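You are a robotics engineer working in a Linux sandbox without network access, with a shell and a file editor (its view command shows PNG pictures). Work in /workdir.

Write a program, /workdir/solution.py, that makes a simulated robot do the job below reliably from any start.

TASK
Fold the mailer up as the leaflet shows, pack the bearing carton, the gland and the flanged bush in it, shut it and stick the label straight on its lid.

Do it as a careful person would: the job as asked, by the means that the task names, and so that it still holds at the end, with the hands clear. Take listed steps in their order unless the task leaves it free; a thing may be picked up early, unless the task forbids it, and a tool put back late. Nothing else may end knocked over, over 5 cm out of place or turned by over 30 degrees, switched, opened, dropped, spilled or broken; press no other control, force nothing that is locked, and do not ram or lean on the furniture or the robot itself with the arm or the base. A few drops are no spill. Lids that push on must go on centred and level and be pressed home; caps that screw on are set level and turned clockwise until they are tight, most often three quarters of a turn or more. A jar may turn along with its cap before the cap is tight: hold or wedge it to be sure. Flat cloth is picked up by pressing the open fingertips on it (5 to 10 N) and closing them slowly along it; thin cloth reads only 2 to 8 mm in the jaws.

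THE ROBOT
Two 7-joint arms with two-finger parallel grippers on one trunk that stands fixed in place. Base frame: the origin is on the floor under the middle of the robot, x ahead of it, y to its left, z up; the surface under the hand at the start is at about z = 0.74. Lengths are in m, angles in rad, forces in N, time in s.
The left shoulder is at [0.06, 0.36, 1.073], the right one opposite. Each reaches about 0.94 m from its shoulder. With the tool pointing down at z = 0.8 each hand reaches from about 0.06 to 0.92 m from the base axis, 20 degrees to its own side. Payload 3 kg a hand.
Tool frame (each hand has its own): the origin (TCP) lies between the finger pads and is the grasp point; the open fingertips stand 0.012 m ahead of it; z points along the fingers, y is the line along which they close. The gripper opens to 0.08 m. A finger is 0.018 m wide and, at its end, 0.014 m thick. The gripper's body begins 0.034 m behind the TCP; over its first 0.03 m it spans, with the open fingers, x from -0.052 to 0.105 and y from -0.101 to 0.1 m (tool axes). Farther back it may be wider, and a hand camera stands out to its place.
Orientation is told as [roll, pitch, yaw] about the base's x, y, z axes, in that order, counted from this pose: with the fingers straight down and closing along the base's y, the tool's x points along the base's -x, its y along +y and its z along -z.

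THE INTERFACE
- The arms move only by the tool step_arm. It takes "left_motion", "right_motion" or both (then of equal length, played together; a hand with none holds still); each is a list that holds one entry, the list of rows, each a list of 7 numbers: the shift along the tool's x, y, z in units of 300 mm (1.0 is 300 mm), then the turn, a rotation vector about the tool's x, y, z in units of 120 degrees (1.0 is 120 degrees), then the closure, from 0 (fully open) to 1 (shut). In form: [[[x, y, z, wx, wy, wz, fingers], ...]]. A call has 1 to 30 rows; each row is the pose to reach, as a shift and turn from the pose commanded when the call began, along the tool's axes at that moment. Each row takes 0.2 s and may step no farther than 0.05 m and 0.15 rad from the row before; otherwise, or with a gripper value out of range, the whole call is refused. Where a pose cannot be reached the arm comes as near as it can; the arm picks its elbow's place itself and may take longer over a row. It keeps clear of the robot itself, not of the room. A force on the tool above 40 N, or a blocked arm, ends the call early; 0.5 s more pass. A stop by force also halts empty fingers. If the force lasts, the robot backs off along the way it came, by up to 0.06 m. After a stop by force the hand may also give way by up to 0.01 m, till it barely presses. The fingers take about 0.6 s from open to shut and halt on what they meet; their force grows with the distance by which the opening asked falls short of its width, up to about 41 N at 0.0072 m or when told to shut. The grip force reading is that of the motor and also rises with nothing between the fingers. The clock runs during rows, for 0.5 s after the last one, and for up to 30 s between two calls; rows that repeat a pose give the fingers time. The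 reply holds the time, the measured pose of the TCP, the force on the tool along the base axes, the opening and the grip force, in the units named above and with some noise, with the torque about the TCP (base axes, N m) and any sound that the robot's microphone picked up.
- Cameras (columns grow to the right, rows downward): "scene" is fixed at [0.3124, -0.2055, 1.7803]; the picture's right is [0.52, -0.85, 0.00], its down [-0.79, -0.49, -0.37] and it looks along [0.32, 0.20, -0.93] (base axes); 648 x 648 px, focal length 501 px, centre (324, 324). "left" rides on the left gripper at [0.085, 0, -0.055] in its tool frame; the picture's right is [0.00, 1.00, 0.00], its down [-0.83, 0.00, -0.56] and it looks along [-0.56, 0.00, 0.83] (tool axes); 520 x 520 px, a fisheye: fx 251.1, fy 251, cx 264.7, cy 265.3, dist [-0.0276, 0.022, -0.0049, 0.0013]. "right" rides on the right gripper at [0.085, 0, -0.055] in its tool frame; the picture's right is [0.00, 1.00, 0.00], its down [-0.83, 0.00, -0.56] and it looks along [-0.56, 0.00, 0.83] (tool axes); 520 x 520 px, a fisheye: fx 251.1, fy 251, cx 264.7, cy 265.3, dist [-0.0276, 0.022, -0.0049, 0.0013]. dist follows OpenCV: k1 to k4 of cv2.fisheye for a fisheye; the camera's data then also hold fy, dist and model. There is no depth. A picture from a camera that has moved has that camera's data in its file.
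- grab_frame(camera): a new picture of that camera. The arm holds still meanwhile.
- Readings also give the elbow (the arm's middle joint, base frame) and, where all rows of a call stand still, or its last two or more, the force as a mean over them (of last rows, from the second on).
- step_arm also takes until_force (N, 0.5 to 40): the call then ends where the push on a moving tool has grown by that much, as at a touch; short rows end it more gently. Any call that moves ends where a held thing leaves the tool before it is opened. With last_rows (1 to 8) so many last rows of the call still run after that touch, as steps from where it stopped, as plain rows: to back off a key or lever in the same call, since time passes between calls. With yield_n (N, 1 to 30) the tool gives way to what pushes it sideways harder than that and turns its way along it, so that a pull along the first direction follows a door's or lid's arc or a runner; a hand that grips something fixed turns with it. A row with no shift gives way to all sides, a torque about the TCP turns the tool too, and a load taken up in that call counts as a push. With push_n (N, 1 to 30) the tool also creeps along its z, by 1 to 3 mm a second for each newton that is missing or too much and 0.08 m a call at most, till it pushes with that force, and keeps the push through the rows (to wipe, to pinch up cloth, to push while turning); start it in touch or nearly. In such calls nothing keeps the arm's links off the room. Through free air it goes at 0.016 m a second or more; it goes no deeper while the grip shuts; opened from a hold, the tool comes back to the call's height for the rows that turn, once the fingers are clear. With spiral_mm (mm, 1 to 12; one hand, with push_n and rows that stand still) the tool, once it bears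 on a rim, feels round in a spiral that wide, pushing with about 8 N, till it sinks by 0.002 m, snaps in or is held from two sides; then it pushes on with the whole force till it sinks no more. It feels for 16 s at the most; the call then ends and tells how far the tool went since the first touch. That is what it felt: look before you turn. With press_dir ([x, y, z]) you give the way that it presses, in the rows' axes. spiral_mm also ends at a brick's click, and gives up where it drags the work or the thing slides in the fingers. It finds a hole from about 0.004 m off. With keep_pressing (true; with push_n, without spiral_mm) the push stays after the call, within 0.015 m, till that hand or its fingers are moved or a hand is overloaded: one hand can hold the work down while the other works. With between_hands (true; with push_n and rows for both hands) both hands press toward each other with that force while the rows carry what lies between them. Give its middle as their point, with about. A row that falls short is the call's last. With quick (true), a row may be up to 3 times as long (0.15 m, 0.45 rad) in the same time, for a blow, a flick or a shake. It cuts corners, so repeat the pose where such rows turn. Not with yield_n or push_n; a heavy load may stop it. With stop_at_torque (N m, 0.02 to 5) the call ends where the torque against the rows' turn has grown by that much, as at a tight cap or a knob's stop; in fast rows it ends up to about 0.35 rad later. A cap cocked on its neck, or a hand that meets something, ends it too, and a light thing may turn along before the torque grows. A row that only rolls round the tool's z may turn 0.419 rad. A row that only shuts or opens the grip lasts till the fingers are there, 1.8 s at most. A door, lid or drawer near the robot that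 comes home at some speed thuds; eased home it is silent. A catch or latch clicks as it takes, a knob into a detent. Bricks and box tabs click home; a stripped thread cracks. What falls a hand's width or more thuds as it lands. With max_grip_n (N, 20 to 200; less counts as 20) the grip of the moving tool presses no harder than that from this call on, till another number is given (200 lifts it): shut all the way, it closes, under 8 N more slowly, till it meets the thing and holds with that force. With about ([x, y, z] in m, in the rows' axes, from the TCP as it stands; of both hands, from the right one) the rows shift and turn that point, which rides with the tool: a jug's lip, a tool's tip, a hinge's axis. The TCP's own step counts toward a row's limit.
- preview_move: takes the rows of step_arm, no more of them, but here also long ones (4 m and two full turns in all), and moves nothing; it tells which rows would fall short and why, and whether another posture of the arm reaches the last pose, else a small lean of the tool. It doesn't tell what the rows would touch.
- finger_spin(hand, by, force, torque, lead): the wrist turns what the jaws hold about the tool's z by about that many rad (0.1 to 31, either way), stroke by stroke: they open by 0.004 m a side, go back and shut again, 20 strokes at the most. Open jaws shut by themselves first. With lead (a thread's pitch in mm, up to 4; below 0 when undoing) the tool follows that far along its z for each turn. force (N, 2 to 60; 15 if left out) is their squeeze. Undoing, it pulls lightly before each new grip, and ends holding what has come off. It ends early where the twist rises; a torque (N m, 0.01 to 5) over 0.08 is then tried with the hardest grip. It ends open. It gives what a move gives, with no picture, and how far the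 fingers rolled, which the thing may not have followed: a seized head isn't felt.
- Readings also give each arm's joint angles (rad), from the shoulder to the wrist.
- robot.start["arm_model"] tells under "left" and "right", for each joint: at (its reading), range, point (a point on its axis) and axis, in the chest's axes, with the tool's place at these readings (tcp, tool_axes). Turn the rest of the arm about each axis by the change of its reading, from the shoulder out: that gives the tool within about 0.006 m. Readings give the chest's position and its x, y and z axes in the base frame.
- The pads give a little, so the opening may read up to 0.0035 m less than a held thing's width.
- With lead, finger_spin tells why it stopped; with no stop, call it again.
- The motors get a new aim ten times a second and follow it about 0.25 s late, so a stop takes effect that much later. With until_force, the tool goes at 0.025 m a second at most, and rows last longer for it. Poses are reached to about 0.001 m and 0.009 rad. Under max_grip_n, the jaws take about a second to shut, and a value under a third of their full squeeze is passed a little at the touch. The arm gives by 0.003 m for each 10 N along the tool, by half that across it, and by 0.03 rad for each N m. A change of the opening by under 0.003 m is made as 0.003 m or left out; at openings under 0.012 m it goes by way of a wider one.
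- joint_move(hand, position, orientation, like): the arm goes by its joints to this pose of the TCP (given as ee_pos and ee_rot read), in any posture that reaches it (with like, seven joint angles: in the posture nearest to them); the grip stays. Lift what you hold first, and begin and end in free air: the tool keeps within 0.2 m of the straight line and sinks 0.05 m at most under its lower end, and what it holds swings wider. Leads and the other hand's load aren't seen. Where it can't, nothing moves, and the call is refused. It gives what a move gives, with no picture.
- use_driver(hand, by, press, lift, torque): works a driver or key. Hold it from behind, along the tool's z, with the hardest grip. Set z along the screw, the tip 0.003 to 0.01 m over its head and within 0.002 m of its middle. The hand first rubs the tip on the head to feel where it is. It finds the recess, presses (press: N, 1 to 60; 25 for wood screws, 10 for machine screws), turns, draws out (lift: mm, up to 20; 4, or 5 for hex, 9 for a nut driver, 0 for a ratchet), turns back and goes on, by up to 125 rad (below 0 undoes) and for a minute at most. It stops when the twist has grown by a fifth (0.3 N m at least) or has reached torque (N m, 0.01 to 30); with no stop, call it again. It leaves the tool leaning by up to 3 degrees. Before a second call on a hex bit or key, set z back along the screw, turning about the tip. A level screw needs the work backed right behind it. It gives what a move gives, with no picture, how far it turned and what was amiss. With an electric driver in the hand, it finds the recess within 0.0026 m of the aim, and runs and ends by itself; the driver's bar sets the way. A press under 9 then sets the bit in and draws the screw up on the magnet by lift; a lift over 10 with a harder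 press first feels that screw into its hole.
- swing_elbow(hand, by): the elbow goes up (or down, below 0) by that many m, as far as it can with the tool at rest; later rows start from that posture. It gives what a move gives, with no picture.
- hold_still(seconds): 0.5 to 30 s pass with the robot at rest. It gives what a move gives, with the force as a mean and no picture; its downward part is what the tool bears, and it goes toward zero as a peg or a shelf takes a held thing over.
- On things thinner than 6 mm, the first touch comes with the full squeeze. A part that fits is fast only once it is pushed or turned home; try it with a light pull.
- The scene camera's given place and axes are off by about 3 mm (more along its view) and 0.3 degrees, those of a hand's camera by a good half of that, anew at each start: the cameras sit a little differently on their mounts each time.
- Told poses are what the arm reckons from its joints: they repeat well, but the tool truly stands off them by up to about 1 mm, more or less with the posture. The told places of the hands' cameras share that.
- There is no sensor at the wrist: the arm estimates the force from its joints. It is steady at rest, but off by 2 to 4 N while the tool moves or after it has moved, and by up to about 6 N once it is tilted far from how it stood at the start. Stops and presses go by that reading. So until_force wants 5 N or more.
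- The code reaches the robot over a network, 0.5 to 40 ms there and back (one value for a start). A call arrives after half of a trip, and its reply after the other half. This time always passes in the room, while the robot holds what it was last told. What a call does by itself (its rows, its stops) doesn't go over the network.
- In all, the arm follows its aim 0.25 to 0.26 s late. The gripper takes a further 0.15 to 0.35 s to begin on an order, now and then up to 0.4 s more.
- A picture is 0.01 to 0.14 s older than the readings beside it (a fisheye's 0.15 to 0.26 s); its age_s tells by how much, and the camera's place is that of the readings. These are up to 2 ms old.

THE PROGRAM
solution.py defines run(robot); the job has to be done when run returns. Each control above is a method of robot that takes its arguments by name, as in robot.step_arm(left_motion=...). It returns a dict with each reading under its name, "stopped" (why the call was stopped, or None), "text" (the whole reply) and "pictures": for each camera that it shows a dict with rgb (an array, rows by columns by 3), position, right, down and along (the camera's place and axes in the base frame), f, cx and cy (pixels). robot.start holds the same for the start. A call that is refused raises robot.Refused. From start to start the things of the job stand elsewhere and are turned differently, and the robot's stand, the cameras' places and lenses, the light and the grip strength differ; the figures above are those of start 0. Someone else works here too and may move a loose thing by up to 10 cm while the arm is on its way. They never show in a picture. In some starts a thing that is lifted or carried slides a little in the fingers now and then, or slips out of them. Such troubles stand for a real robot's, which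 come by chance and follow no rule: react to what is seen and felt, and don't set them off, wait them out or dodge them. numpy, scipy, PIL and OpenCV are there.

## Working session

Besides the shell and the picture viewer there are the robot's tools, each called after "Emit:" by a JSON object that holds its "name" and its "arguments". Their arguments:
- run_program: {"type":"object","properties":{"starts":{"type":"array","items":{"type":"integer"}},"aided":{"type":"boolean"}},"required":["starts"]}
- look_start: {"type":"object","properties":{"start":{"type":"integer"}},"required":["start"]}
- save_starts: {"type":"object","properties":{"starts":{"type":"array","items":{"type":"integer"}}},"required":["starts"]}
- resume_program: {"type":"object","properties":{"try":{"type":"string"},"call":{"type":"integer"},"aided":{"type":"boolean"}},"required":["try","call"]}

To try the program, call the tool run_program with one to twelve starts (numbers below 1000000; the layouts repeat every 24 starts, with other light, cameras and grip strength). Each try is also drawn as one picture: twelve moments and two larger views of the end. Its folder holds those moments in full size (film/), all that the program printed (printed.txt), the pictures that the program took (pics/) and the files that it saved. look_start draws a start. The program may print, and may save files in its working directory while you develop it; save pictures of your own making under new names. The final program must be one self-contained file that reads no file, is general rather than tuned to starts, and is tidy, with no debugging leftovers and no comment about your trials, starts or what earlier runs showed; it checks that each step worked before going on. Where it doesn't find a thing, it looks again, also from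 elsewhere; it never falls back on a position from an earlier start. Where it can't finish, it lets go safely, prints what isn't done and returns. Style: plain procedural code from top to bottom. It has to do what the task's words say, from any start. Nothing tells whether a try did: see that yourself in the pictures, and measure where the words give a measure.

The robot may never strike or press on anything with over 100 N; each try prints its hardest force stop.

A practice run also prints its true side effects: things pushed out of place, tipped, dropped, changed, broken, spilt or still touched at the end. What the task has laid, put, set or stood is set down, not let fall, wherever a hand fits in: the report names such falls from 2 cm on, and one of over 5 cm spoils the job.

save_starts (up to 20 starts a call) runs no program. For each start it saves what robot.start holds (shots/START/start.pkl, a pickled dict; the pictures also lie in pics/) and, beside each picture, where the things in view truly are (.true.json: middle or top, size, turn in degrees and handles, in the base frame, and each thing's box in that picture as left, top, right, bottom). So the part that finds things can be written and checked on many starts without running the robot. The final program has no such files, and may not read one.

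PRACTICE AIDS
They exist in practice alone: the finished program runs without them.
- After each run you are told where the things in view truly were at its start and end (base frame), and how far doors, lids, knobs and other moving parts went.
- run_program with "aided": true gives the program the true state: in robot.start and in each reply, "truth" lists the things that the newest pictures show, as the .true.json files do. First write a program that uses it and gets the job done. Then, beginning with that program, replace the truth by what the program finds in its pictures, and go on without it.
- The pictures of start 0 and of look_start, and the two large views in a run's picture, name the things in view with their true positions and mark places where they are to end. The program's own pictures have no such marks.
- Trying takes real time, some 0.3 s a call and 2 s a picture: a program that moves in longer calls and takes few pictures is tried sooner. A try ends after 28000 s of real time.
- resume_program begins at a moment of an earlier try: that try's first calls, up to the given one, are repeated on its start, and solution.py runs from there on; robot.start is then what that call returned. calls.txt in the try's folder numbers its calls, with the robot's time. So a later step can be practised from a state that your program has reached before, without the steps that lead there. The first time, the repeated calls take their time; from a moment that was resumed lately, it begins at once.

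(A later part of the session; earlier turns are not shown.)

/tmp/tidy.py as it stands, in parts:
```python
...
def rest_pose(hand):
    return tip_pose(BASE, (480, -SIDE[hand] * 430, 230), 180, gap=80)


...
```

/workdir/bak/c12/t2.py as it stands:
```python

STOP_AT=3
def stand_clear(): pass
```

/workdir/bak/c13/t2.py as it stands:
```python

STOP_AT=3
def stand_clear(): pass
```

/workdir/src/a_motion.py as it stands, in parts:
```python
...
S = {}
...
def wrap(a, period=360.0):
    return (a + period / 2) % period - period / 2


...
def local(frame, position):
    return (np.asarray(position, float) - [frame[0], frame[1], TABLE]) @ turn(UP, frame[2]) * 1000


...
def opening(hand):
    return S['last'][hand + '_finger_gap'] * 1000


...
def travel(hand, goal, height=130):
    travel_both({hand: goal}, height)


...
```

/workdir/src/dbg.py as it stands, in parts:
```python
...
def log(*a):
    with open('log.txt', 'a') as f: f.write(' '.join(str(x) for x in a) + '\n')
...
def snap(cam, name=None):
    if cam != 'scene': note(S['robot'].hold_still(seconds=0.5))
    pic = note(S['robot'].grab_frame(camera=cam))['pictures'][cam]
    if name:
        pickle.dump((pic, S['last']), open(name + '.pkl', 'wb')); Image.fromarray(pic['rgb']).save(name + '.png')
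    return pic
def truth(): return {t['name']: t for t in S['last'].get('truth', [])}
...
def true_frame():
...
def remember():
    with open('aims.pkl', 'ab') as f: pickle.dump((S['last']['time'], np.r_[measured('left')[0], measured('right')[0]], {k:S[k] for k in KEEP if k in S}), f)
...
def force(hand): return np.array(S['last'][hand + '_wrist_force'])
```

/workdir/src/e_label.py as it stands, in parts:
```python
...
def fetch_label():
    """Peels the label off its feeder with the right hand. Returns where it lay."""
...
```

```bash
cd /workdir; cat src/a_motion.py; cat src/dbg.py
```

```text
import re
from itertools import product

import numpy as np
import cv2
from scipy.spatial.transform import Rotation as Rot

HANDS = ('left', 'right')
SIDE = {'left': -1, 'right': 1}
OTHER = {'left': 'right', 'right': 'left'}
TABLE = 0.74
UP = np.array([0.0, 0.0, 1.0])
DOWN_POSE = np.diag([-1.0, 1.0, -1.0])
TIP = 12.0          # mm from the TCP to the fingertips
HALF_FINGER = 8.8   # mm, half a finger's width
THICK_FINGER = 14.0
S = {}


class Trouble(Exception):
    """A step that did not work."""


def check(condition, trouble):
    if not condition:
        raise Trouble(trouble)


# ---------------------------------------------------------------- geometry

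def sin(a):
    return np.sin(np.radians(a))


def cos(a):
    return np.cos(np.radians(a))


def wrap(a, period=360.0):
    return (a + period / 2) % period - period / 2


def turn(axis, degrees):
    return Rot.from_rotvec(np.asarray(axis, float) * np.radians(degrees)).as_matrix()


def heading(a):
    return np.array([cos(a), sin(a), 0.0])


def place(frame, point):
    """Base position of a point (mm) of a frame (x, y, yaw) that lies on the table."""
    return np.array([frame[0], frame[1], TABLE]) + np.asarray(point, float) @ turn(UP, frame[2]).T / 1000


def local(frame, position):
    return (np.asarray(position, float) - [frame[0], frame[1], TABLE]) @ turn(UP, frame[2]) * 1000


def tip_pose(frame, point, camera, out=0.0, lean=0.0, back=0.0, gap=0.0, depth=0.0):
    """A waypoint with the fingertips at a point of the frame, or `depth` mm beyond it.

    The hand's camera is on the side of the heading `camera`. The hand leans toward the heading `out`,
    and its axis lies `back` mm that way from the point.
    """
    way = heading(frame[2] + out)
    tilt = turn(np.cross(UP, way), lean)
    rotation = tilt @ turn(UP, frame[2] + camera + 180) @ DOWN_POSE
    return place(frame, point) + tilt @ (UP * (TIP - depth) + way * back) / 1000, rotation, gap


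# ---------------------------------------------------------------- moving

def note(reply):
    S['clicks'] += sum(line.count('click') for line in reply['text'].split('\n') if line.startswith('heard'))
    S['last'] = {**S['last'], **{k: v for k, v in reply.items() if k != 'pictures'}}
    return reply


def clicks():
    """How many clicks were heard since this was last asked."""
    count, S['clicks'] = S['clicks'], 0
    return count


def measured(hand):
    last = S['last']
    return np.array(last[hand + '_ee_pos']), Rot.from_euler('xyz', last[hand + '_ee_rot']).as_matrix() @ DOWN_POSE


def opening(hand):
    return S['last'][hand + '_finger_gap'] * 1000


def adopt(hand):
    S['aim'][hand] = (*measured(hand), S['aim'][hand][2])
    S['unsure'].add(hand)


def begin(robot):
    S.update(robot=robot, last=dict(robot.start), aim={}, unsure=set(), clicks=0)
    for hand in HANDS:
        S['aim'][hand] = (*measured(hand), min(80.0, opening(hand)))


def rows_of(paths, step, swing):
    """Cuts the hands' waypoints (position, rotation, gap; None keeps a part) into rows of equal number."""
    now = {hand: S['aim'][hand] for hand in paths}
    rows = {hand: [] for hand in paths}
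    for waypoints in zip(*paths.values()):
        goal = {hand: tuple(old if new is None else new for old, new in zip(now[hand], waypoint))
                for hand, waypoint in zip(paths, waypoints)}
        spin = {hand: Rot.from_matrix(now[hand][1].T @ goal[hand][1]).as_rotvec() for hand in paths}
        count = max(max(np.linalg.norm(goal[hand][0] - now[hand][0]) * 1000 / step,
                        np.degrees(np.linalg.norm(spin[hand])) / swing) for hand in paths)
        count = max(1, int(np.ceil(count - 1e-6)))
        for hand in paths:
            (p0, r0, g0), (p1, _, g1) = now[hand], goal[hand]
            for t in np.arange(1, count + 1) / count:
                rows[hand].append((p0 + t * (p1 - p0), r0 @ Rot.from_rotvec(spin[hand] * t).as_matrix(), g0 + t * (g1 - g0)))
        now = goal
    return rows


def encode(origin, rows):
    p0, r0 = origin[:2]
    return [[[*map(float, r0.T @ (p - p0) / 0.3), *map(float, Rot.from_matrix(r0.T @ r).as_rotvec() / np.radians(120)),
              float(np.clip(1 - gap / 80, 0, 1))] for p, r, gap in rows]]


def holds_card(hand):
    return S['aim'][hand][2] == 0 and 1.5 < opening(hand) < 6


def play(paths, step=45.0, swing=8.0, again=2, **options):
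    """Moves the hands through their waypoints, at most `step` mm and `swing` degrees a row. Returns why it stopped, or None.

    It carries on where the fingers have only come off something, or a hand that pinches the card felt a jolt.
    """
    rows = rows_of(paths, step, swing)
    resting = {hand: [S['aim'][hand]] for hand in HANDS if hand not in paths}
    done, total = 0, len(rows[next(iter(paths))])
    while done < total:
        end = done + 1
        while end < min(total, done + 30) and all(
                np.abs(np.array(encode(S['aim'][hand], rows[hand][end:end + 1]))[0, 0, :6]).max() < 0.98 for hand in paths):
            end += 1
        motions = {hand + '_motion': encode(S['aim'][hand], rows[hand][done:end]) for hand in paths}
        reply = note(S['robot'].step_arm(**motions, **options))
        for hand in paths:
            S['aim'][hand] = rows[hand][end - 1]
        stop = reply['stopped'] or ('out of reach' if 'out of reach' in reply['text'] else None)
        if stop:
            report(stop, reply, options)
            for hand in HANDS if reply['stopped'] else paths:
                adopt(hand)
            where = re.search(r'row (\d+) \((left|right)', stop)
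            if not (again and where and ('left the tool' in stop or 'its limit' in stop and holds_card(where[2]))):
                return stop
            if resting and 'its limit' in stop:
                play(resting, 3, 2, 0)
            return play({hand: rows[hand][done + int(where[1]) - 1:] for hand in paths}, step, swing, again - 1, **options)
        done = end
    return None


def move_both(paths, **options):
    stop = play(paths, **options)
    if stop:
        raise Trouble('a move was stopped: %s' % stop)


def move(hand, *waypoints, **options):
    move_both({hand: waypoints}, **options)


def grip(hand, gap, rows=2, **options):
    move(hand, *[(None, None, gap)] * rows, **options)


def let_go(hand, gap):
    grip(hand, gap, 4)


def yaw_of(hand, position, rotation):
    """The hand's yaw (degrees), counted within what its last joint allows at that position."""
    tilt = np.cross(-rotation[:, 2], UP)
    size = np.linalg.norm(tilt)
    upright = turn(tilt / size, np.degrees(np.arctan2(size, -rotation[2, 2]))) @ rotation if size > 1e-6 else rotation
    middle = yaw_middle(hand, position)
    return middle + wrap(np.degrees(np.arctan2(-upright[1, 0], -upright[0, 0])) - middle)


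def from_shoulder(hand, position):
    """Level distance (m) and heading of a position from the hand's shoulder."""
    dx, dy = position[0] - 0.06, position[1] + 0.36 * SIDE[hand]
    return np.hypot(dx, dy), np.degrees(np.arctan2(dy, dx))


def yaw_middle(hand, position):
    return from_shoulder(hand, position)[1] + 45 * SIDE[hand]


def route(hand, goal, height):
    """Waypoints to a goal through free air: up to a height (mm, of the TCP), across, and down."""
    p0, r0, g0 = S['aim'][hand]
    p1, r1, g1 = goal
    z = TABLE + height / 1000
    y0, y1 = yaw_of(hand, p0, r0), yaw_of(hand, p1, r1)
    lean0, lean1 = (Rot.from_matrix(r @ (turn(UP, y) @ DOWN_POSE).T).as_rotvec() for r, y in ((r0, y0), (r1, y1)))
    a, b = (np.array([p[0], p[1], max(p[2], z)]) for p in (p0, p1))
    nearest = min(0.34, from_shoulder(hand, a)[0], from_shoulder(hand, b)[0])
    across = []
    for t in (1 / 3, 2 / 3, 1):
        reach, azimuth = from_shoulder(hand, a + t * (b - a))
        across.append((a + t * (b - a) + heading(azimuth) * max(0, nearest - reach),
                       Rot.from_rotvec(lean0 + t * (lean1 - lean0)).as_matrix() @ turn(UP, y0 + t * (y1 - y0)) @ DOWN_POSE, g1))
    return [(a, r0, g0)] + across + [goal]


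def change_posture(hand, goal):
    """Where its posture keeps the arm from following a way, it goes by its joints, high over the table."""
    high = raised(goal, max(0, 280 - 1000 * (goal[0][2] - TABLE))); log('POSTURE', hand)
    play({hand: [raised(S['aim'][hand], 100)]})
    note(S['robot'].joint_move(hand=hand, position=high[0].tolist(), like=list(S['robot'].start[hand + '_joint angles']),
                               orientation=Rot.from_matrix(goal[1] @ DOWN_POSE).as_euler('xyz').tolist()))
    adopt(hand)
    move(hand, high, goal)


def travel_both(goals, height=130):
    """Goes to poses in free air. After a stop, that is where the hand's aim is read anew."""
    stop = play({hand: route(hand, goal, height) for hand, goal in goals.items()})
    check(stop in (None, 'out of reach'), 'a move was stopped: %s' % stop)
    for hand, goal in goals.items():
        if stop and play({hand: route(hand, goal, height)}):
            change_posture(hand, goal)
    for hand in S['unsure'] & set(goals):
        adopt(hand)
        move(hand, goals[hand])
        S['unsure'].discard(hand)


def travel(hand, goal, height=130):
    travel_both({hand: goal}, height)


def raised(waypoint, mm):
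    return waypoint[0] + UP * mm / 1000, waypoint[1], waypoint[2]


def back_off(hand):
    """Opens the fingers a little, and draws the hand back along them and up."""
    adopt(hand)
    position, rotation, _ = S['aim'][hand]
    clear = position - 0.04 * rotation[:, 2]
    play({hand: [(None, None, min(80, opening(hand) + 14))] * 4 + [(clear, None, None), (clear + 0.06 * UP, None, None)]}, step=15)


def attempt(step, frame, hand):
    """Does a step with one hand. If that is stopped, the hand backs off and the other one takes its place again."""
    hold = S['aim'][OTHER[hand]]
    try:
        step(frame, hand)
    except Trouble as trouble:
        print('Backing off, as %s.' % trouble); log('ATTEMPT', step.__name__, trouble)
        back_off(hand)
        play({OTHER[hand]: [hold]}, 12, 3)
import pickle
SHOW=('none',)
from PIL import Image
def log(*a):
    with open('log.txt', 'a') as f: f.write(' '.join(str(x) for x in a) + '\n')
def report(stop, reply, options):
    if 'until_force' not in options or 'limit' in stop or 'reach' in stop:
        log('STOP', stop[:90], [l[40:200] for l in reply['text'].split('\n') if 'out of reach' in l], [reply[h+'_joint angles'] for h in HANDS])
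def snap(cam, name=None):
    if cam != 'scene': note(S['robot'].hold_still(seconds=0.5))
    pic = note(S['robot'].grab_frame(camera=cam))['pictures'][cam]
    if name:
        pickle.dump((pic, S['last']), open(name + '.pkl', 'wb')); Image.fromarray(pic['rgb']).save(name + '.png')
    return pic
def truth(): return {t['name']: t for t in S['last'].get('truth', [])}
def tangles(): return {n[7:]: t['now'] for n, t in truth().items() if 'now' in t}
PAN = {'front wall': (None, (0, -59), (-1, 0), (0, -91.3)), 'back wall': (None, (0, 59), (1, 0), (0, 91.6)),
       'lid': ('back wall', (0, 124.1), (1, 0), (0, 181.4)), 'tuck flap': ('lid', (0, 238.7), (1, 0), (0, 267.7))}
for s_, n_ in ((1, 'right'), (-1, 'left')):
    PAN[n_ + ' outer wall'] = (None, (s_ * 98.3, 0), (0, -s_), (s_ * 131, 0))
    PAN[n_ + ' wall top'] = (n_ + ' outer wall', (s_ * 163.3, 0), (0, -s_), (s_ * 166.8, 0))
    PAN[n_ + ' inner wall'] = (n_ + ' wall top', (s_ * 170, 0), (0, -s_), (s_ * 202.2, 0))
    PAN[n_ + ' front ear'] = ('front wall', (s_ * 94.9, -92.2), (0, -s_), (s_ * 121.3, -90.1))
    PAN[n_ + ' back ear'] = ('back wall', (s_ * 94.9, 92.3), (0, -s_), (s_ * 121.3, 90.2))
    PAN[n_ + ' lid wing'] = ('lid', (s_ * 86.9, 179.9), (0, -s_), (s_ * 111, 182.1))
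def fkp(name, A, pt):
    pt = np.array(pt, float)
    while name:
        par, pv, ax, _ = PAN[name]; pv = np.array([*pv, 1.5])
        pt = pv + turn([*ax, 0.0], A[name]) @ (pt - pv); name = par
    return pt
def true_frame():
    Tt = truth(); A = tangles(); a = []; b = []
    if 'mailer' in Tt: a.append([0, 0, 1.5]); b.append(Tt['mailer']['centre'])
    for n in A:
        for key, pt, nm in (('pivot', PAN[n][1], PAN[n][0]), ('centre', PAN[n][3], n)):
            try: a.append(fkp(nm, A, [*pt, 1.5])); b.append(Tt['mailer ' + n][key])
            except KeyError: pass
    if not a: return None
    a = np.array(a)[:, :2] / 1000; b = np.array(b)[:, :2]; am = a.mean(0); bm = b.mean(0); a -= am; b = b - bm
    y = np.degrees(np.arctan2((a[:, 0] * b[:, 1] - a[:, 1] * b[:, 0]).sum(), (a * b).sum())) if np.abs(a).max() > 0.04 else Tt['mailer']['yaw']
    return (*(bm - turn(UP, y)[:2, :2] @ am), y)
def short(n): return {'lid': 'lid', 'tuck flap': 'tuck'}.get(n) or ''.join(w[0] for w in n.split())
def st(tag, F, hands=HANDS):
    out = [tag, 't%.1f' % S['last']['time']]
    for h in hands:
        out.append('%s(%.1f %.1f %.1f) F(%.0f %.0f %.0f) g%.1f' % (h[0].upper(), *local(F, measured(h)[0]), *(force(h) @ turn(UP, F[2])), opening(h)))
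    G = true_frame()
    if G: out.append('M(%.1f %.1f %.1f)' % (*local(F, [*G[:2], 0])[:2], wrap(G[2] - F[2])))
    m = truth().get('mailer')
    if m and m['tilt']: out.append('tilt%d' % m['tilt'])
    out.append(' '.join('%s=%.0f' % (short(n), a) for n, a in sorted(tangles().items()) if abs(a) >= 1.5 and (short(n) in SHOW or not SHOW)))
    out += [l[:50] for l in S['last']['text'].split('\n') if 'click' in l or 'thud' in l or 'crack' in l]
    log(*out); remember()
KEEP=('aim','mount','angles','folds','parts','frame','edge','label','work','todo')
def remember():
    with open('aims.pkl', 'ab') as f: pickle.dump((S['last']['time'], np.r_[measured('left')[0], measured('right')[0]], {k:S[k] for k in KEEP if k in S}), f)
def recall(slack=0.35):
    import glob,os
    now = np.r_[measured('left')[0], measured('right')[0]]
    for path in sorted(glob.glob('/workdir/runs/*/aims.pkl'))[::-1]:
        f = open(path, 'rb'); best=None
        while True:
            try: t, p, aim = pickle.load(f)
            except EOFError: break
            if abs(t - S['last']['time']) < 0.35 and np.abs(p - now).max() < 0.001: best=aim
        if best:
            S.update(best); S.setdefault("folds",dict(S["angles"])); S['room']=np.load(os.path.dirname(path)+'/room.npy').astype(np.float32); np.save('room.npy',S['room'].astype(np.float16)); return
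    log('NO AIM FOUND')
def stage(steps):
    S['todo']=len(steps); np.save('room.npy',S['room'].astype(np.float16)); st('== STAGE done, %d left'%len(steps),S['frame'],[])
    if len(steps)<=STOP_AT: del steps[:]
STOP_AT=0; FIRST=None
def resumed(steps):
    if S['last']['time'] < 1: return steps
    recall(); steps=steps[len(steps)-S['todo']:]
    if FIRST: steps[0]=('first',FIRST)
    return steps
def failed(e):
    log('TROUBLE', e); st('trouble',S.get('frame',BASE)); snap('scene', 'trouble')
COUNT=[0]
def keep(pictures,tag,extra=None):
    remember(); COUNT[0]+=1; raw=[{k:v for k,v in p.items() if k in ('rgb','position','right','down','along','f','fy','cx','cy','dist','hand','age_s')} for p in pictures]
    pickle.dump((raw,S['last'],{k:S[k] for k in KEEP if k in S},extra),open('v%02d_%s.pkl'%(COUNT[0],tag),'wb')); return 'v%02d'%COUNT[0]
def mine(n): return n.replace(' flap','').replace('lid wing','wing')
def true_angles():
    A={mine(n):a for n,a in tangles().items()}; return A
def vet(pictures,frame,fitted,options,misfits):
    guess=options[int(np.argmin(misfits))]; n=keep(pictures,'mailer',options); G=true_frame(); m='fit '+'/'.join('%.0f'%(1000*v) for v in misfits)
    if not G: log(n,'t%.1f'%S['last']['time'],m,np.round(frame,4),' '.join('%s=%.0f'%(short(k),a) for k,a in fitted.items() if abs(a-guess[k])>3)); return
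    A=true_angles(); e=[*local(G,[*frame[:2],0])[:2],wrap(frame[2]-G[2])]
    log(n,''.join(p['hand'][0] for p in pictures),'t%.1f'%S['last']['time'],m,'err(%.1f %.1f %.1f)'%tuple(e),'moved %.1f'%apart(G,S.get('frame',G)),' '.join('%s=%.0f/%s'%(short(k),a,'%.0f'%A[k] if k in A else '?') for k,a in fitted.items() if (k in A and abs(A[k]-a)>4) or abs(a-guess[k])>4), 'VISION OFF' if max(abs(e[0]),abs(e[1]),3*abs(e[2]))>3 else '')
def vet_part(pictures,name,score,frame):
    n=keep(pictures,'part',name); t=truth().get(name); k=PART_CORNERS[name]
    log(n,name,'%.2f'%score,np.round(frame,3),t and 'err(%.1f %.1f %.0f) tilt %d'%(*(np.array(frame[:2])-t['centre'][:2])*1000,wrap(frame[2]-t['yaw']-90,360/k) if k else 0,t['tilt']))
def vet_label(pictures,score,frame):
    n=keep(pictures,'label'); t=truth().get('label')
    log(n,'label %.2f'%score,np.round(frame,3),t and 'err(%.1f %.1f %.1f)'%(*local((*t['centre'][:2],t['yaw']),[*frame[:2],0])[:2],wrap(frame[2]-t['yaw'])))
def where():
    T=truth(); F=true_frame() or S['frame']; log('parts',[(n[0],*np.round(local(F,T[n]['centre'])).astype(int).tolist(),T[n].get('tilt')) for n in PART_WIDTH if n in T])
def lab(tag,F):
    snap('right','label_'+tag); t=truth().get('label'); G=true_frame() or F
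    log('label',tag,'t%.1f'%S['last']['time'],'g%.1f'%opening('right'),t and (np.round(local(G,t['centre']),1).tolist(),round(float(wrap(t['yaw']-G[2])),1),t['tilt'],t['foot_top_z']),tangles().get('lid')); remember()
def hz():
    t=truth().get('mailer front wall')
    return t and round((t['handles'][0][2] if 'handles' in t else t['centre'][2])*1000-741.5,1)
def see():
    snap('scene'); snap('left'); snap('right'); return true_frame()
def tab(n='left'):
    A=tangles(); 
    try:
        b,t,i=A[n+' outer wall'],A[n+' wall top'],A[n+' inner wall']; a=b+t+i
        return ' [%.1f %.1f %.1f tabX %.1f z %.1f]'%(b,t,i,98.3+65*cos(b)+6.7*cos(b+t)+66*cos(a),1.5+65*sin(b)+6.7*sin(b+t)+66*sin(a))
    except KeyError: return ''
def tilt_of(F,h):
    R=turn(UP,F[2]).T@measured(h)[1]
    return -np.degrees(np.arctan2(R[1,2],-R[2,2]))
def walls(F):
    A=tangles(); T=truth(); bw=A.get('back wall')
    if bw is None:
        for n in ('left','right'):
            e=T.get('mailer %s back ear'%n)
            if e: a=np.array(e['axis'])*np.sign(e['axis'][2])@turn(UP,F[2]); bw=np.degrees(np.arctan2(a[2],a[1]))
    return ' fw %.1f bw %.1f'%(A.get('front wall',0),bw or 0)
def lb(tag,F=None): pass
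def force(hand): return np.array(S['last'][hand + '_wrist_force'])
```

```bash
cd /workdir; cat src/a_see.py
```

```text
# ---------------------------------------------------------------- seeing

MOUNT_SPREAD = np.array([1.8, 1.8, 2.2, 0.2, 0.2, 0.2])     # mm and degrees that a camera may sit off its told place
WINDOW = np.ones((7, 7), np.uint8)


def sorted_picture(hand, picture):
    """The picture with its pixels sorted by colour. The table's wood sets the white balance.

    Only broad wood counts as table, since the card's cut edges have the same colour.
    """
    red, green, blue = cv2.split(cv2.GaussianBlur(picture['rgb'].astype(np.float32), (0, 0), 0.7))
    rows, columns = np.indices(red.shape) - np.array([picture['cy'], picture['cx']])[:, None, None]
    usable = (np.hypot(rows, columns) < 272) & (rows < 168 - 0.0011 * columns ** 2)
    tint, flush = (blue - red) / (blue + red + 12), (red - green) / (red + green + 12)
    light = (red + green + blue) / 3
    brown = usable & (tint < -0.15) & (tint > -0.42) & (flush < 0.2) & (light > 50)
    tint, flush, light = tint - np.median(tint[brown]) - 0.28, flush - np.median(flush[brown]) + 0.1, light / np.median(light[brown])
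    grey, wood = usable & (np.abs(tint) < 0.15), usable & (np.abs(tint + 0.29) < 0.12) & (flush < 0.2)
    return dict(picture, hand=hand, yellow=-tint - flush - 0.18, light=light, blueness=blue - red, blue=usable & (tint > 0.22),
                wood=wood, table=cv2.morphologyEx(np.uint8(wood), cv2.MORPH_OPEN, WINDOW) > 0,
                white=grey & (light > 1.25), dark=grey & (light < 0.85))


def take_pictures(*hands):
    note(S['robot'].hold_still(seconds=0.5))
    return [sorted_picture(hand, note(S['robot'].grab_frame(camera=hand))['pictures'][hand]) for hand in hands]


def project(picture, positions, mount=None):
    """The pixels of positions in a fisheye picture."""
    mount = S['mount'][picture['hand']] if mount is None else mount
    axes = np.array([picture['right'], picture['down'], picture['along']])
    seen = ((positions - picture['position']) @ axes.T - mount[:3] / 1000) @ turn(mount[3:], 1)
    aside = np.hypot(seen[..., 0], seen[..., 1]) + 1e-9
    angle = np.minimum(np.arctan2(aside, seen[..., 2]), 1.6)
    bent = angle * np.polyval([*picture['dist'][::-1], 1], angle ** 2)
    return seen[..., :2] * (bent / aside)[..., None] * (picture['f'], picture['fy']) + (picture['cx'], picture['cy'])


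def sample(image, pixels):
    """An image's values at a two-dimensional array of pixels."""
    return cv2.remap(np.asarray(image, np.float32), np.asarray(pixels, np.float32), None, cv2.INTER_LINEAR)


def covered(image, faces):
    mask = np.zeros(image.shape, np.uint8)
    for face in faces:
        cv2.fillPoly(mask, [np.round(face * 8).astype(np.int32)], 1, shift=3)
    return mask


def edge_image(signal, inside, outside):
    """An image that falls through zero where the inside colour gives way to the outside one."""
    near = cv2.dilate(inside.astype(np.uint8), WINDOW) & cv2.dilate(outside.astype(np.uint8), WINDOW)
    return np.where(near, signal - (cv2.dilate(signal, WINDOW) + cv2.erode(signal, WINDOW)) / 2, np.nan)


def edge_offsets(edges, faces, reach):
    """For the points round some faces: the way out, and how many pixels that way the edge is seen (inf where it is not)."""
    points = np.vstack(faces)
    tangents = np.vstack([(np.roll(face, -1, 0) - np.roll(face, 1, 0)) * np.copysign(1, cv2.contourArea(face.astype(np.float32), True))
                          for face in faces])
    normals = tangents[:, ::-1] * (1, -1) / (np.linalg.norm(tangents, axis=1, keepdims=True) + 1e-9)
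    steps = np.arange(-reach, reach + 0.1, 0.5)
    profile = sample(edges, points[:, None] + steps[:, None] * normals[:, None])
    on_rim = sample(covered(edges, faces), points[:, None] + np.array([[2.5], [5]]) * normals[:, None]).max(axis=1) < 0.3
    falling = (profile[:, :-1] > 0) & (profile[:, 1:] < 0) & on_rim[:, None]
    crossings = np.where(falling, steps[:-1] + 0.5 * profile[:, :-1] / np.maximum(-np.diff(profile), 1e-9), np.inf)
    return normals, crossings[np.arange(len(points)), np.abs(crossings).argmin(axis=1)]


def fit_edges(edge_images, draw, guess, spread, reaches=(14, 10, 7, 5, 4, 3, 3)):
    """The values, near the guess, for which the faces that `draw` gives for each picture end at that picture's edges."""
    def points(change):
        return np.vstack([np.vstack(faces) for faces in draw(guess + change * spread)])
    change = np.zeros(len(guess))
    for reach in reaches:
        found = [edge_offsets(*entry, reach) for entry in zip(edge_images, draw(guess + change * spread))]
        normals, offsets = (np.concatenate(part) for part in zip(*found))
        seen, now = np.isfinite(offsets), points(change)
        slopes = np.column_stack([((points(change + step) - now) * normals).sum(axis=1)[seen] * 100 for step in np.eye(len(guess)) / 100])
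        weights = 0.4 / (1 + (4 * offsets[seen] / reach) ** 2)
        change += np.linalg.solve(slopes.T * weights @ slopes + np.eye(len(guess)), slopes.T * weights @ offsets[seen] - change)
    return guess + change * spread


def best_frame(pictures, points, votes, around, reach, turns, stride):
    """The frame, within `reach` m and `turns` degrees of another, in which the pixels of some points get the most votes."""
    step = np.array([stride, stride, 10])
    span = np.ceil([reach, reach, turns] / step)
    for _ in range(3):
        xs, ys, yaws = (middle + size * np.arange(-count, count + 1) for middle, size, count in zip(around, step, span))
        shifts = np.array([(x, y, 0) for x in xs for y in ys])
        tally = np.array([sum(votes(picture, project(picture, shifts[:, None] + place((0, 0, yaw), points))) for picture in pictures)
                          for yaw in yaws])
        yaw, shift = np.unravel_index(tally.argmax(), tally.shape)
        around, step, span = (*shifts[shift, :2], yaws[yaw]), step / 3, (3, 3, 3)
    return around


# ---------------------------------------------------------------- seeing the mailer

MID = 1.5           # mm, half the card's thickness
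# Each panel of the flat blank: the panel that it hangs on, and its corners (mm), counter-clockwise from its crease.
MIDDLE_PANELS = {
    'floor': (None, [(-98.3, -59), (98.3, -59), (98.3, 59), (-98.3, 59)]),
    'front wall': ('floor', [(95, -59), (-95, -59), (-95, -123.5), (-11, -123.5), (-7, -114), (7, -114), (11, -123.5), (95, -123.5)]),
    'back wall': ('floor', [(-95, 59), (95, 59), (95, 124.1), (-95, 124.1)]),
    'lid': ('back wall', [(-87, 124.1), (87, 124.1), (87, 238.7), (-87, 238.7)]),
    'tuck': ('lid', [(-82.5, 238.7), (82.5, 238.7), (82.5, 279), (77, 291.5), (64, 297), (-64, 297), (-77, 291.5), (-82.5, 279)])}
SIDE_PANELS = {
    'front ear': ('front wall', [(94.9, -61), (94.9, -120), (125, -120), (149.5, -106), (149.5, -61)]),
    'back ear': ('back wall', [(94.9, 120), (94.9, 61), (149.5, 61), (149.5, 106), (125, 120)]),
    'outer wall': ('floor', [(98.3, 59.5), (98.3, -59.5), (163.3, -59.5), (163.3, 59.5)]),
    'wall top': ('outer wall', [(163.3, 55.5), (163.3, -55.5), (170, -55.5), (170, 55.5)]),
    'inner wall': ('wall top', [(170, 55.5), (170, -55.5), (232.5, -52.5), (232.5, 52.5)]),
    'wing': ('lid', [(87, 232), (87, 127), (105, 133), (120, 146), (142, 175), (142, 211.5)])}


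def dense(polygon, spacing):
    corners = np.asarray(polygon, float)
    rim = np.vstack([np.linspace(a, b, max(1, int(np.ceil(np.linalg.norm(b - a) / spacing))), endpoint=False)
                     for a, b in zip(corners, np.roll(corners, -1, axis=0))])
    return np.column_stack([rim, np.zeros(len(rim))])


def all_panels():
    """For each panel: the one that it hangs on, a point of its crease, the crease's direction and the panel's rim."""
    outlines = dict(MIDDLE_PANELS)
    for hand in HANDS:
        for name, (parent, corners) in SIDE_PANELS.items():
            own = corners if hand == 'right' else [(-x, y) for x, y in corners[1::-1] + corners[:1:-1]]
            outlines[hand + ' ' + name] = (parent if parent in MIDDLE_PANELS else hand + ' ' + parent, own)
    rims = {name: (parent, dense(corners, 6) + UP * MID) for name, (parent, corners) in outlines.items()}
    return {name: (parent, rim[0], (rim[1] - rim[0]) / np.linalg.norm(rim[1] - rim[0]), rim) for name, (parent, rim) in rims.items()}


PANELS = all_panels()
OUTLINE = np.vstack([rim for *_, rim in PANELS.values()])[::4]


def folded(angles):
    """Each panel's rim and normal in the mailer's frame, for the angles of the creases that are not flat."""
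    poses = {None: (np.eye(3), np.zeros(3))}
    for name, (parent, pivot, axis, _) in PANELS.items():
        rotation, shift = poses[parent]
        fold = turn(axis, angles[name]) if name in angles else np.eye(3)
        poses[name] = (rotation @ fold, shift + rotation @ (pivot - fold @ pivot))
    return [(rim @ poses[name][0].T + poses[name][1], poses[name][0][:, 2]) for name, (*_, rim) in PANELS.items()]


def mailer_faces(picture, frame, angles, mount=None):
    """The panels' faces that are turned to the camera, in pixels."""
    eye = local(frame, picture['position'])
    faces = [rim + normal * MID * np.clip((eye - rim[0]) @ normal / 10, -1, 1) for rim, normal in folded(angles)]
    return np.split(project(picture, place(frame, np.vstack(faces)), mount), np.cumsum([len(face) for face in faces[:-1]]))


def card_edges(pictures):
    return [edge_image(picture['blueness'], cv2.dilate(np.uint8(picture['blue']), WINDOW, iterations=2), picture['table']) for picture in pictures]


def search_mailer(pictures, angles, around, reach, turns):
    """The frame in which the mailer's shape covers the most card and the least table."""
    faces = [rim[::4] for rim, _ in folded(angles)]
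    ends = np.cumsum([len(face) for face in faces[:-1]])

    def votes(picture, candidates):
        image = cv2.resize(np.float32(2.0 * picture['blue'] - picture['wood']), None, fx=0.25, fy=0.25, interpolation=cv2.INTER_AREA)
        return np.array([np.vdot(image, covered(image, np.split(pixels / 4 - 0.375, ends))) for pixels in candidates])
    return best_frame(pictures, np.vstack(faces), votes, around, reach, turns, 0.03)


def fit_mailer(pictures, frame, angles):
    """The mailer's frame and the angles of its folded creases."""
    def draw(values):
        return [mailer_faces(picture, values[:3], dict(zip(angles, values[3:]))) for picture in pictures]
    values = fit_edges(card_edges(pictures), draw, np.array([*frame, *angles.values()], float), np.array([0.01, 0.01, 4] + [3] * len(angles)))
    return tuple(values[:3]), dict(zip(angles, values[3:]))


def fit_cameras(pictures, frame):
    """Finds how the hands' cameras really sit, from views of the flat blank. Returns its frame."""
    def draw(values):
        return [mailer_faces(picture, values[:3], {}, values[3:].reshape(2, 6)[HANDS.index(picture['hand'])]) for picture in pictures]
    values = fit_edges(card_edges(pictures), draw, np.r_[frame, np.zeros(12)], np.r_[0.01, 0.01, 4, MOUNT_SPREAD, MOUNT_SPREAD])
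    S['mount'] = dict(zip(HANDS, values[3:].reshape(2, 6)))
    return tuple(values[:3])


def misfit(pictures, frame, angles):
    """The share of the mailer's picture in which the table shows instead, or card where the table should."""
    wrong = right = 0
    for picture in pictures:
        mask = covered(picture['blue'], mailer_faces(picture, frame, angles))
        flat = covered(picture['blue'], mailer_faces(picture, frame, {}))
        wrong += (picture['table'] & (cv2.erode(mask, WINDOW) > 0)).sum() + (picture['blue'] & (flat > cv2.dilate(mask, WINDOW))).sum()
        right += (picture['blue'] & (mask > 0)).sum()
    return (wrong + 30) / (wrong + right + 30)


# ---------------------------------------------------------------- seeing the table, the parts and the label

MAP_CELL = 2.0      # mm
MAP = np.stack(np.meshgrid(np.arange(0.1, 1.1, MAP_CELL / 1000), np.arange(-0.8, 0.8, MAP_CELL / 1000), [TABLE], indexing='ij'), -1)[:, :, 0]
PART_HEIGHT = {'bearing carton': 10, 'gland': 13, 'flanged bush': 18}     # mm, of what marks a part in a picture
PART_CORNERS = {'bearing carton': 4, 'gland': 6, 'flanged bush': 0}
FEEDER_TOP = 75.3
FEEDER_SIDE = (0.57, -0.42, -90.0)      # the middle of the table's right half
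FEEDER_OUTLINE = dense([(-60, -17), (-30, -42), (30, -42), (60, -17), (60, 101), (-60, 101)], 200)
LABEL_OUTLINE = dense([(-30, -40), (30, -40), (30, 40), (-30, 40)], 4)


def map_cells(positions):
    cells = np.clip(np.round((positions[..., :2] - MAP[0, 0, :2]) * 1000 / MAP_CELL).astype(int), 0, np.array(MAP.shape[:2]) - 1)
    return cells[..., 0], cells[..., 1]


def paint(image, positions, value):
    cv2.fillConvexPoly(image, cv2.convexHull(np.column_stack(map_cells(positions)[::-1]).astype(np.int32)), value)


def map_table(pictures, frame, label):
    """The table's front edge, and for each cell of the map how far (mm) it lies from the feeder, the leaflet and the table's other rims."""
    seen = np.uint8(sum(sample(picture['wood'], project(picture, MAP)) for picture in pictures) > 0.5)
    bright = np.uint8(sum(sample(picture['wood'] & (picture['light'] > 0.6), project(picture, MAP)) for picture in pictures) > 0.5)
    front = int(np.median(cv2.erode(bright, WINDOW)[:, np.abs(MAP[0, :, 1]) < 0.5].argmax(axis=0))) - 3
    paint(seen, place(frame, OUTLINE), 1)
    pieces = cv2.connectedComponents(cv2.morphologyEx(seen, cv2.MORPH_OPEN, WINDOW))[1]
    _, holes, sizes, _ = cv2.connectedComponentsWithStats(np.uint8(pieces != pieces[map_cells(place(frame, (0, 0, 0)))]))
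    free = np.uint8((holes == 0) | (sizes[holes, cv2.CC_STAT_AREA] * MAP_CELL ** 2 < 7000))
    free[:front + 12] = 1
    paint(free, place(label, FEEDER_OUTLINE), 0)
    return MAP[front, 0, 0], MAP_CELL * (cv2.distanceTransform(free, cv2.DIST_L2, 5) - cv2.distanceTransform(1 - free, cv2.DIST_L2, 5))


def free_room(positions):
    return S['room'][map_cells(positions)].min()


def find_part(picture, name):
    """How well the best place in a picture looks like the part (about 1), and its frame."""
    pixels = project(picture, MAP + UP * PART_HEIGHT[name] / 1000)
    yellow, light = sample(picture['yellow'], pixels), sample(picture['light'], pixels)
    blue = sample(cv2.dilate(picture['blue'].astype(np.uint8), WINDOW[:5, :5]), pixels)
    strange = np.clip(1 - blue - sample(picture['wood'], pixels), 0, 1)
    pale = np.clip(-(yellow + 0.03) / 0.07, 0, 1) * (1 - blue)
    across, along = np.mgrid[-30:31, -30:31] * MAP_CELL

    def ring(image, inner, outer, corners=0):
        zone = np.clip(np.minimum(np.hypot(across, along) - inner, outer - np.hypot(across, along)) / MAP_CELL + 0.5, 0, 1)
        return cv2.filter2D(image, -1, zone * np.cos(corners * np.arctan2(along, across)) / zone.sum())
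    if name == 'bearing carton':
        score = 0.95 * ring(pale, -2, 28) - 1.7 * ring(strange, 48, 56)
    elif name == 'gland':
        score = 1.2 * (ring(pale, 12, 19) - ring(pale, -2, 9)) - 2 * ring(strange, 32, 40)
    else:
        shade = 1 - ring(light, -2, 9) / (ring(light, 11, 16) + ring(light, 24, 34) + 0.01) * 2
        score = 2 * shade - 2 * ring(np.maximum(pale, blue), -2, 18) - 2 * ring(strange, 32, 40)
    column, row = (pixels - (picture['cx'], picture['cy'])).transpose(2, 0, 1)
    in_view = (np.hypot(column, row) < 238) & (row < np.where(np.abs(column) < 75, 140, 55))       # off the rim and the open fingers
    score = np.where(in_view & (S['room'] > 15) & (MAP[..., 0] > S['edge']) & (from_shoulder('left', MAP.T)[0].T < 0.88), score, 0)
    peak = np.unravel_index(score.argmax(), score.shape)
    near = np.linalg.norm(MAP - MAP[peak], axis=-1) < 0.012
    middle = np.average(MAP[near], axis=0, weights=np.maximum(score[near] - score[peak] + 0.12, 0))
    corners = PART_CORNERS[name]
    if not corners:
        return score[peak], (*middle[:2], 0.0)
    headings, radii = np.arange(0, 360, 5), np.linspace(0.9, 1.1, 5) * (30 if corners == 4 else 19.5)
    around = middle + (radii[:, None, None] * np.array([heading(a) for a in headings]) + UP * PART_HEIGHT[name]) / 1000
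    wave = -sample(np.maximum(picture['yellow'], -0.14), project(picture, around)).sum(axis=0) @ np.exp(1j * corners * np.radians(headings))
    return score[peak], (*middle[:2], np.angle(wave, deg=True) / corners + (45 if corners == 4 else 0))


def share_of(pictures, colour, frame, points):
    return max(sample(picture[colour], project(picture, place(frame, points)[None])).mean() for picture in pictures)


def fit_label(pictures, frame, top, reaches):
    """How well the label shows (about 1) near a frame at a height, and its own frame."""
    edges = [edge_image(picture['light'], picture['white'], ~picture['white']) for picture in pictures]
    frame = tuple(fit_edges(edges, lambda values: [[project(picture, place(values, LABEL_OUTLINE + UP * top))] for picture in pictures],
                            np.array(frame), np.array([0.01, 0.01, 5]), reaches))
    return share_of(pictures, 'white', frame, 0.88 * LABEL_OUTLINE + UP * top), frame


def find_label(pictures, around, reach):
    """How well the label shows on its feeder (about 1), and its frame. The feeder lies toward its Y."""
    label = np.vstack([LABEL_OUTLINE[::2] * share for share in (0.88, 0.4)]) + UP * FEEDER_TOP
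    feeder = np.array([(x, y, FEEDER_TOP) for x in range(-51, 52, 17) for y in range(0, 91, 15) if abs(x) > 40 or y > 50])

    def votes(picture, candidates):
        return sum(sample(picture[colour] * 1.0 - picture['wood'], pixels).sum(axis=1)
                   for colour, pixels in zip(('white', 'dark'), np.split(candidates, [len(label)], axis=1)))
    frame = best_frame(pictures, np.vstack([label, feeder]), votes, around, reach, 60, 0.009)
    score, frame = fit_label(pictures, frame, FEEDER_TOP, (5, 4, 3, 2, 2))
    return min(score, share_of(pictures, 'dark', frame, feeder)), frame


# ---------------------------------------------------------------- looking

BASE = (0.0, 0.0, 0.0)
GOOD_FIT = 0.02


def look_pose(frame, hand, shift=(0, 0, 0)):
    """The hand high beside the mailer, with its camera over the front wall."""
    return tip_pose(frame, np.add((SIDE[hand] * 180, -25, 220), shift), -90, gap=80)


def rest_pose(hand):
    return tip_pose(BASE, (480, -SIDE[hand] * 430, 230), 180, gap=80)


def square_to_robot(frame):
    return max(0.44, frame[0]), frame[1], -90.0


def apart(a, b):
    """By how many mm two frames differ, at 150 mm from their middle."""
    return 1000 * np.hypot(a[0] - b[0], a[1] - b[1]) + 150 * abs(np.radians(wrap(a[2] - b[2])))


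def see_mailer(hands, *folds):
    """Finds the mailer, from where the hands are or else from elsewhere, and notes which of these sets of new folds it shows."""
    options = [{**S['folds'], **fold} for fold in folds or [{}]]
    for shift in (None, (0, 0, 40), (0, 30, 80)):
        if shift:
            travel_both({hand: (*look_pose(square_to_robot(S['frame']), hand, shift)[:2], None) for hand in hands}, 260)
        pictures = take_pictures(*hands)
        for moved in (False, True):
            fits = [fit_mailer(pictures, search_mailer(pictures, angles, S['frame'], 0.14, 40) if moved else S['frame'], angles) for angles in options]
            misfits = [misfit(pictures, *fit) + 0.001 * rank for rank, fit in enumerate(fits)]
            best = np.argmin(misfits); vet(pictures, *fits[best], options, misfits)
            if misfits[best] < GOOD_FIT:
                S.update(frame=fits[best][0], angles=fits[best][1], folds=options[best])
                return S['frame']
    raise Trouble('the mailer does not look as it should')


def has_moved(*hands):
    return apart(S['frame'], see_mailer(hands)) > 7


def look(hand, *folds, shift=(0, 0, 0)):
    travel(hand, look_pose(S['frame'], hand, shift), 200)
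    return see_mailer([hand], *folds)


def angle_of(crease):
    return S['angles'].get(crease, 0)


def see_part(name, pictures=()):
    """Finds a part in the pictures at hand, or else looks for it from high over the table. Returns its frame."""
    for spot in (None, (470, 330, 280), (600, 330, 280), (470, 160, 300)):
        if spot:
            travel('left', tip_pose(BASE, spot, 180, gap=80), 290)
            pictures = take_pictures('left')
        score, frame = max([find_part(picture, name) for picture in pictures] + [(0, BASE)]); vet_part(pictures, name, score, frame)
        if score > 0.6:
            S['parts'][name] = frame
            return frame
    raise Trouble('the %s was not found' % name)


def see_label(pictures, around, reach):
    for spot in (None, (520, -400, 290), (680, -400, 290)):
        if spot:
            travel('right', tip_pose(BASE, spot, 180, gap=80), 290)
            pictures, around, reach = take_pictures('right'), FEEDER_SIDE, 0.24
        score, frame = find_label(pictures, around, reach); vet_label(pictures, score, frame)
        if score > 0.8:
            S['label'] = frame
            return frame
    raise Trouble('the label was not found')


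def survey():
    """Looks the table over from both sides and from above the blank."""
    for _ in range(3):
        S.update(mount={hand: np.zeros(6) for hand in HANDS}, folds={}, angles={}, parts={})
        travel_both({hand: tip_pose(BASE, (490, -SIDE[hand] * 380, 320), -90 * SIDE[hand], 90 * SIDE[hand], 12, gap=80) for hand in HANDS}, 330)
        pictures = take_pictures(*HANDS)
        frame = search_mailer(pictures, {}, (0.5, -0.05, 0), 0.24, 180)
        travel_both({hand: look_pose(square_to_robot(frame), hand) for hand in HANDS}, 230)
        pictures += take_pictures(*HANDS)
        S['frame'] = fit_cameras(pictures, search_mailer(pictures, {}, frame, 0.05, 180)); vet(pictures, S['frame'], {}, [{}], [0])
        if max(misfit(pictures[:2], S['frame'], {}), misfit(pictures[2:], S['frame'], {})) < GOOD_FIT:
            break
    else:
        raise Trouble('the flat mailer was not found')
    S['edge'], S['room'] = map_table(pictures, S['frame'], see_label(pictures[1::2], FEEDER_SIDE, 0.24))
    for name in PART_HEIGHT:
        see_part(name, pictures[::2])
```

```bash
cd /workdir; cat src/t2.py; cat dev/b.sh dev/log.sh dev/brief.sh; tail -22 runs/114_start60/log.txt | cut -c1-220; ls runs/114_start60; tail -50 runs/114_start60/calls.txt | cut -c1-150
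```

```text
def stand_clear(): pass
def lb(tag,F=None):
    snap('right' if F else 'left','L_'+tag); t=truth().get('label'); G=F or true_frame() or S['frame']
    log(tag,'t%.1f'%S['last']['time'],'g%.1f'%opening('right'),np.round(force('right'),1),t and (np.round(local(G,t['centre']),1).tolist(),round(float(wrap(t['yaw']-G[2])),1),t['tilt'],t['foot_top_z']),np.round(local(S['frame'],[*G[:2],0])[:2],1),S['last']['right_joint angles'][4:6]); remember()
def FIRST():
    lab_=fetch_label()
    travel('left', tip_pose(S['frame'], (-135, -30, 55), 0, 180, 50, gap=80), 200)
    lay_label(label_roll(lab_))
#!/bin/bash
cd /workdir; dev/mk.sh src/a_motion.py src/a_see.py src/b_carry.py src/c_fold.py src/d_lid.py src/e_label.py src/dbg.py "$@"
#!/bin/bash
cd /workdir; date; for d in $(ls -d runs/* | tail -${1:-1}); do echo $d; python3 - $d ${2:-210} <<'PY'
import sys,re,os
d=sys.argv[1]; w=int(sys.argv[2])
calls=[(float(l.split()[1]),int(l.split()[0])) for l in open(d+'/calls.txt') if l[:1].isdigit() and 'grab' not in l]
if os.path.exists(d+'/log.txt'):
  for l in open(d+'/log.txt'):
    m=re.search(r' t(\d+\.?\d*) ',l)
    if m and calls:
        t=float(m[1]); c=min(calls,key=lambda c:(abs(c[0]-t),-c[1]))[1]; l=l.replace(m[0],' #%d '%c)
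    print(l.rstrip()[:w])
PY
done
#!/bin/bash
cd /workdir; dev/log.sh ${1:-1} ${2:-190} | grep -E "^(Sat|Sun|Mon|runs|STOP|TROUBLE|ATTEMPT|trouble|edge|palm|label pr|label laid|POSTURE|parts|tipped.*tilt[0-5])|VISION OFF|moved [0-9][0-9]|thud|crack" | sed -E 's/ F\([-0-9 ]*\) g/ g/g; s/\(the readings.*//; s/; the commanded.*//; s/^(palm.*#[0-9]+) .*/\1/; s/the force on the tool passed its //' | awk '/^parts/{p=$0;next} /^runs/{if(p)print p;p=""} {print} END{if(p)print p}'
110 t516.6 L(0.5 57.3 159.9) F(1 0 3) g76.1 R(76.4 58.6 132.3) F(-1 -5 4) g5.3 M(-2.5 2.8 -0.6) 
straddled t518.1 L(0.1 48.1 162.8) F(3 4 -1) g54.5 R(76.4 57.9 132.3) F(2 -7 4) g4.8 M(-3.0 3.0 -1.8) 
opened t519.7 L(-0.0 47.1 162.5) F(2 -0 1) g54.1 R(76.7 49.8 132.5) F(1 -4 2) g40.3 M(-3.3 2.8 -1.5) 
rest t521.2 L(-0.0 47.0 162.5) F(1 -0 0) g54.1 R(144.9 49.7 132.5) F(0 -4 1) g40.0 M(-3.3 2.8 -1.5) 
lid 32 t523.3 L(0.5 -0.9 141.2) F(2 1 2) g54.1 R(144.7 49.9 132.2) F(1 -4 3) g40.0 M(-3.1 2.6 -1.2) 
lid 50 t525.1 L(0.2 -21.1 118.6) F(2 1 3) g54.3 R(144.6 49.8 132.2) F(2 -3 2) g40.0 M(-3.1 2.4 -1.0) 
lid 64 t526.6 L(-0.0 -31.7 97.3) F(3 0 3) g54.3 R(144.7 49.7 132.3) F(2 -3 2) g40.0 M(-3.0 3.0 -0.8) 
open t528.2 L(0.3 -42.7 100.6) F(4 1 3) g76.4 R(144.7 49.8 132.2) F(1 -4 3) g40.0 M(-2.3 -2.3 -1.5) 
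lid 90 t530.3 L(0.1 -49.4 80.1) F(2 -1 4) g79.8 R(144.7 49.7 132.2) F(1 -4 2) g40.0 M(-2.1 -3.9 -1.0) 
pressed t531.5 L(0.1 -49.4 78.0) F(2 -1 4) g79.8 R(144.7 49.7 132.2) F(1 -4 2) g40.0 M(-2.1 -3.9 -1.0) 
off t533.8 L(0.2 -49.6 159.8) F(1 -1 -0) g80.0 R(144.7 49.8 132.2) F(2 -4 2) g40.0 M(-2.3 -4.1 -0.8) 
v42 lr t539.0 fit 1/6/90 err(-0.8 0.6 -0.1) moved 6.7 rw=95/103 
parts [('b', -1, -5, 11, 0), ('g', -50, -28, 11, 0), ('f', 49, -26, 12, 0)]
== STAGE done, 1 left t539.0 M(0.8 -0.6 0.1) 
v43 label 1.00 [  0.58   -0.387 -88.85 ] err(-1.1 2.1 0.1)
share 0.625
label taken t567.6 g0.9 ([479.0, 104.2, 75.0], -3.9, 0, [0.815, 0.815]) 90.7
v45 label 0.62 [  0.6    -0.387 -95.462] err(-1.1 -10.6 -0.5)
v46 label 0.62 [  0.586  -0.387 -93.989] err(-0.2 -24.6 1.0)
v47 label 0.66 [  0.602  -0.388 -94.784] err(-0.4 -8.8 0.2)
TROUBLE the label was not found
trouble t578.9 L(-336.4 -43.2 241.8) F(2 2 1) g80.0 R(489.9 171.7 301.7) F(0 -1 0) g80.0 M(1.0 -0.9 -0.1) 
aims.pkl
calls.txt
film
film.png
label_taken.pkl
label_taken.png
log.txt
pics
printed.txt
room.npy
solution.py
trouble.pkl
trouble.png
v01_mailer.pkl
v02_label.pkl
v03_part.pkl
v04_part.pkl
v05_part.pkl
v06_part.pkl
v07_part.pkl
v08_part.pkl
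v09_part.pkl
v10_part.pkl
v11_part.pkl
v12_mailer.pkl
v13_mailer.pkl
v14_mailer.pkl
v15_mailer.pkl
v16_mailer.pkl
v17_mailer.pkl
v18_mailer.pkl
v19_mailer.pkl
v20_mailer.pkl
v21_mailer.pkl
v22_mailer.pkl
v23_mailer.pkl
v24_mailer.pkl
v25_mailer.pkl
v26_mailer.pkl
v27_mailer.pkl
v28_mailer.pkl
v29_mailer.pkl
v30_part.pkl
v31_mailer.pkl
v32_mailer.pkl
v33_mailer.pkl
v34_part.pkl
v35_mailer.pkl
v36_mailer.pkl
v37_part.pkl
v38_mailer.pkl
v39_mailer.pkl
v40_mailer.pkl
v41_mailer.pkl
v42_mailer.pkl
v43_label.pkl
v44_taken.pkl
v45_label.pkl
v46_label.pkl
v47_label.pkl
296 503.2 s step_arm
297 505.5 s step_arm
298 507.0 s step_arm
299 508.6 s step_arm
300 512.1 s step_arm
301 515.0 s step_arm
302 516.6 s step_arm
303 518.1 s step_arm
304 519.7 s step_arm
305 521.2 s step_arm
306 523.3 s step_arm
307 525.1 s step_arm
308 526.6 s step_arm
309 528.2 s step_arm
310 530.3 s step_arm
311 531.5 s step_arm
312 533.8 s step_arm
313 537.9 s step_arm
314 539.0 s hold_still
315 539.0 s grab_frame
316 539.1 s grab_frame
317 541.8 s step_arm
318 544.1 s step_arm
319 545.0 s step_arm
320 546.1 s hold_still
321 546.1 s grab_frame
322 549.7 s step_arm
323 551.5 s step_arm
324 553.2 s step_arm
325 555.0 s step_arm
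326 558.9 s step_arm
327 560.6 s step_arm
328 562.2 s step_arm
329 564.7 s step_arm
330 565.5 s step_arm
331 566.5 s hold_still
332 566.5 s grab_frame
333 567.6 s hold_still
334 567.6 s grab_frame
335 571.1 s step_arm
336 572.2 s hold_still
337 572.2 s grab_frame
338 574.2 s step_arm
339 575.2 s hold_still
340 575.3 s grab_frame
341 577.8 s step_arm
342 578.9 s hold_still
343 578.9 s grab_frame
344 579.3 s grab_frame
345 581.9 s step_arm
```

```bash
cd /workdir; cat > src/t2.py <<'E'

def stand_clear(): pass
def lb(tag,F=None):
    snap('right' if F else 'left','L_'+tag); t=truth().get('label'); G=F or true_frame() or S['frame']
    log(tag,'t%.1f'%S['last']['time'],'g%.1f'%opening('right'),np.round(force('right'),1),t and (np.round(local(G,t['centre']),1).tolist(),round(float(wrap(t['yaw']-G[2])),1),t['tilt'],t['foot_top_z']),np.round(local(S['frame'],[*G[:2],0])[:2],1),S['last']['right_joint angles'][4:6]); remember()
def FIRST():
    travel('left', rest_pose('left'), 250)
    lab_=fetch_label()
E
dev/b.sh src/t2.py
```

```text
(no output)
```

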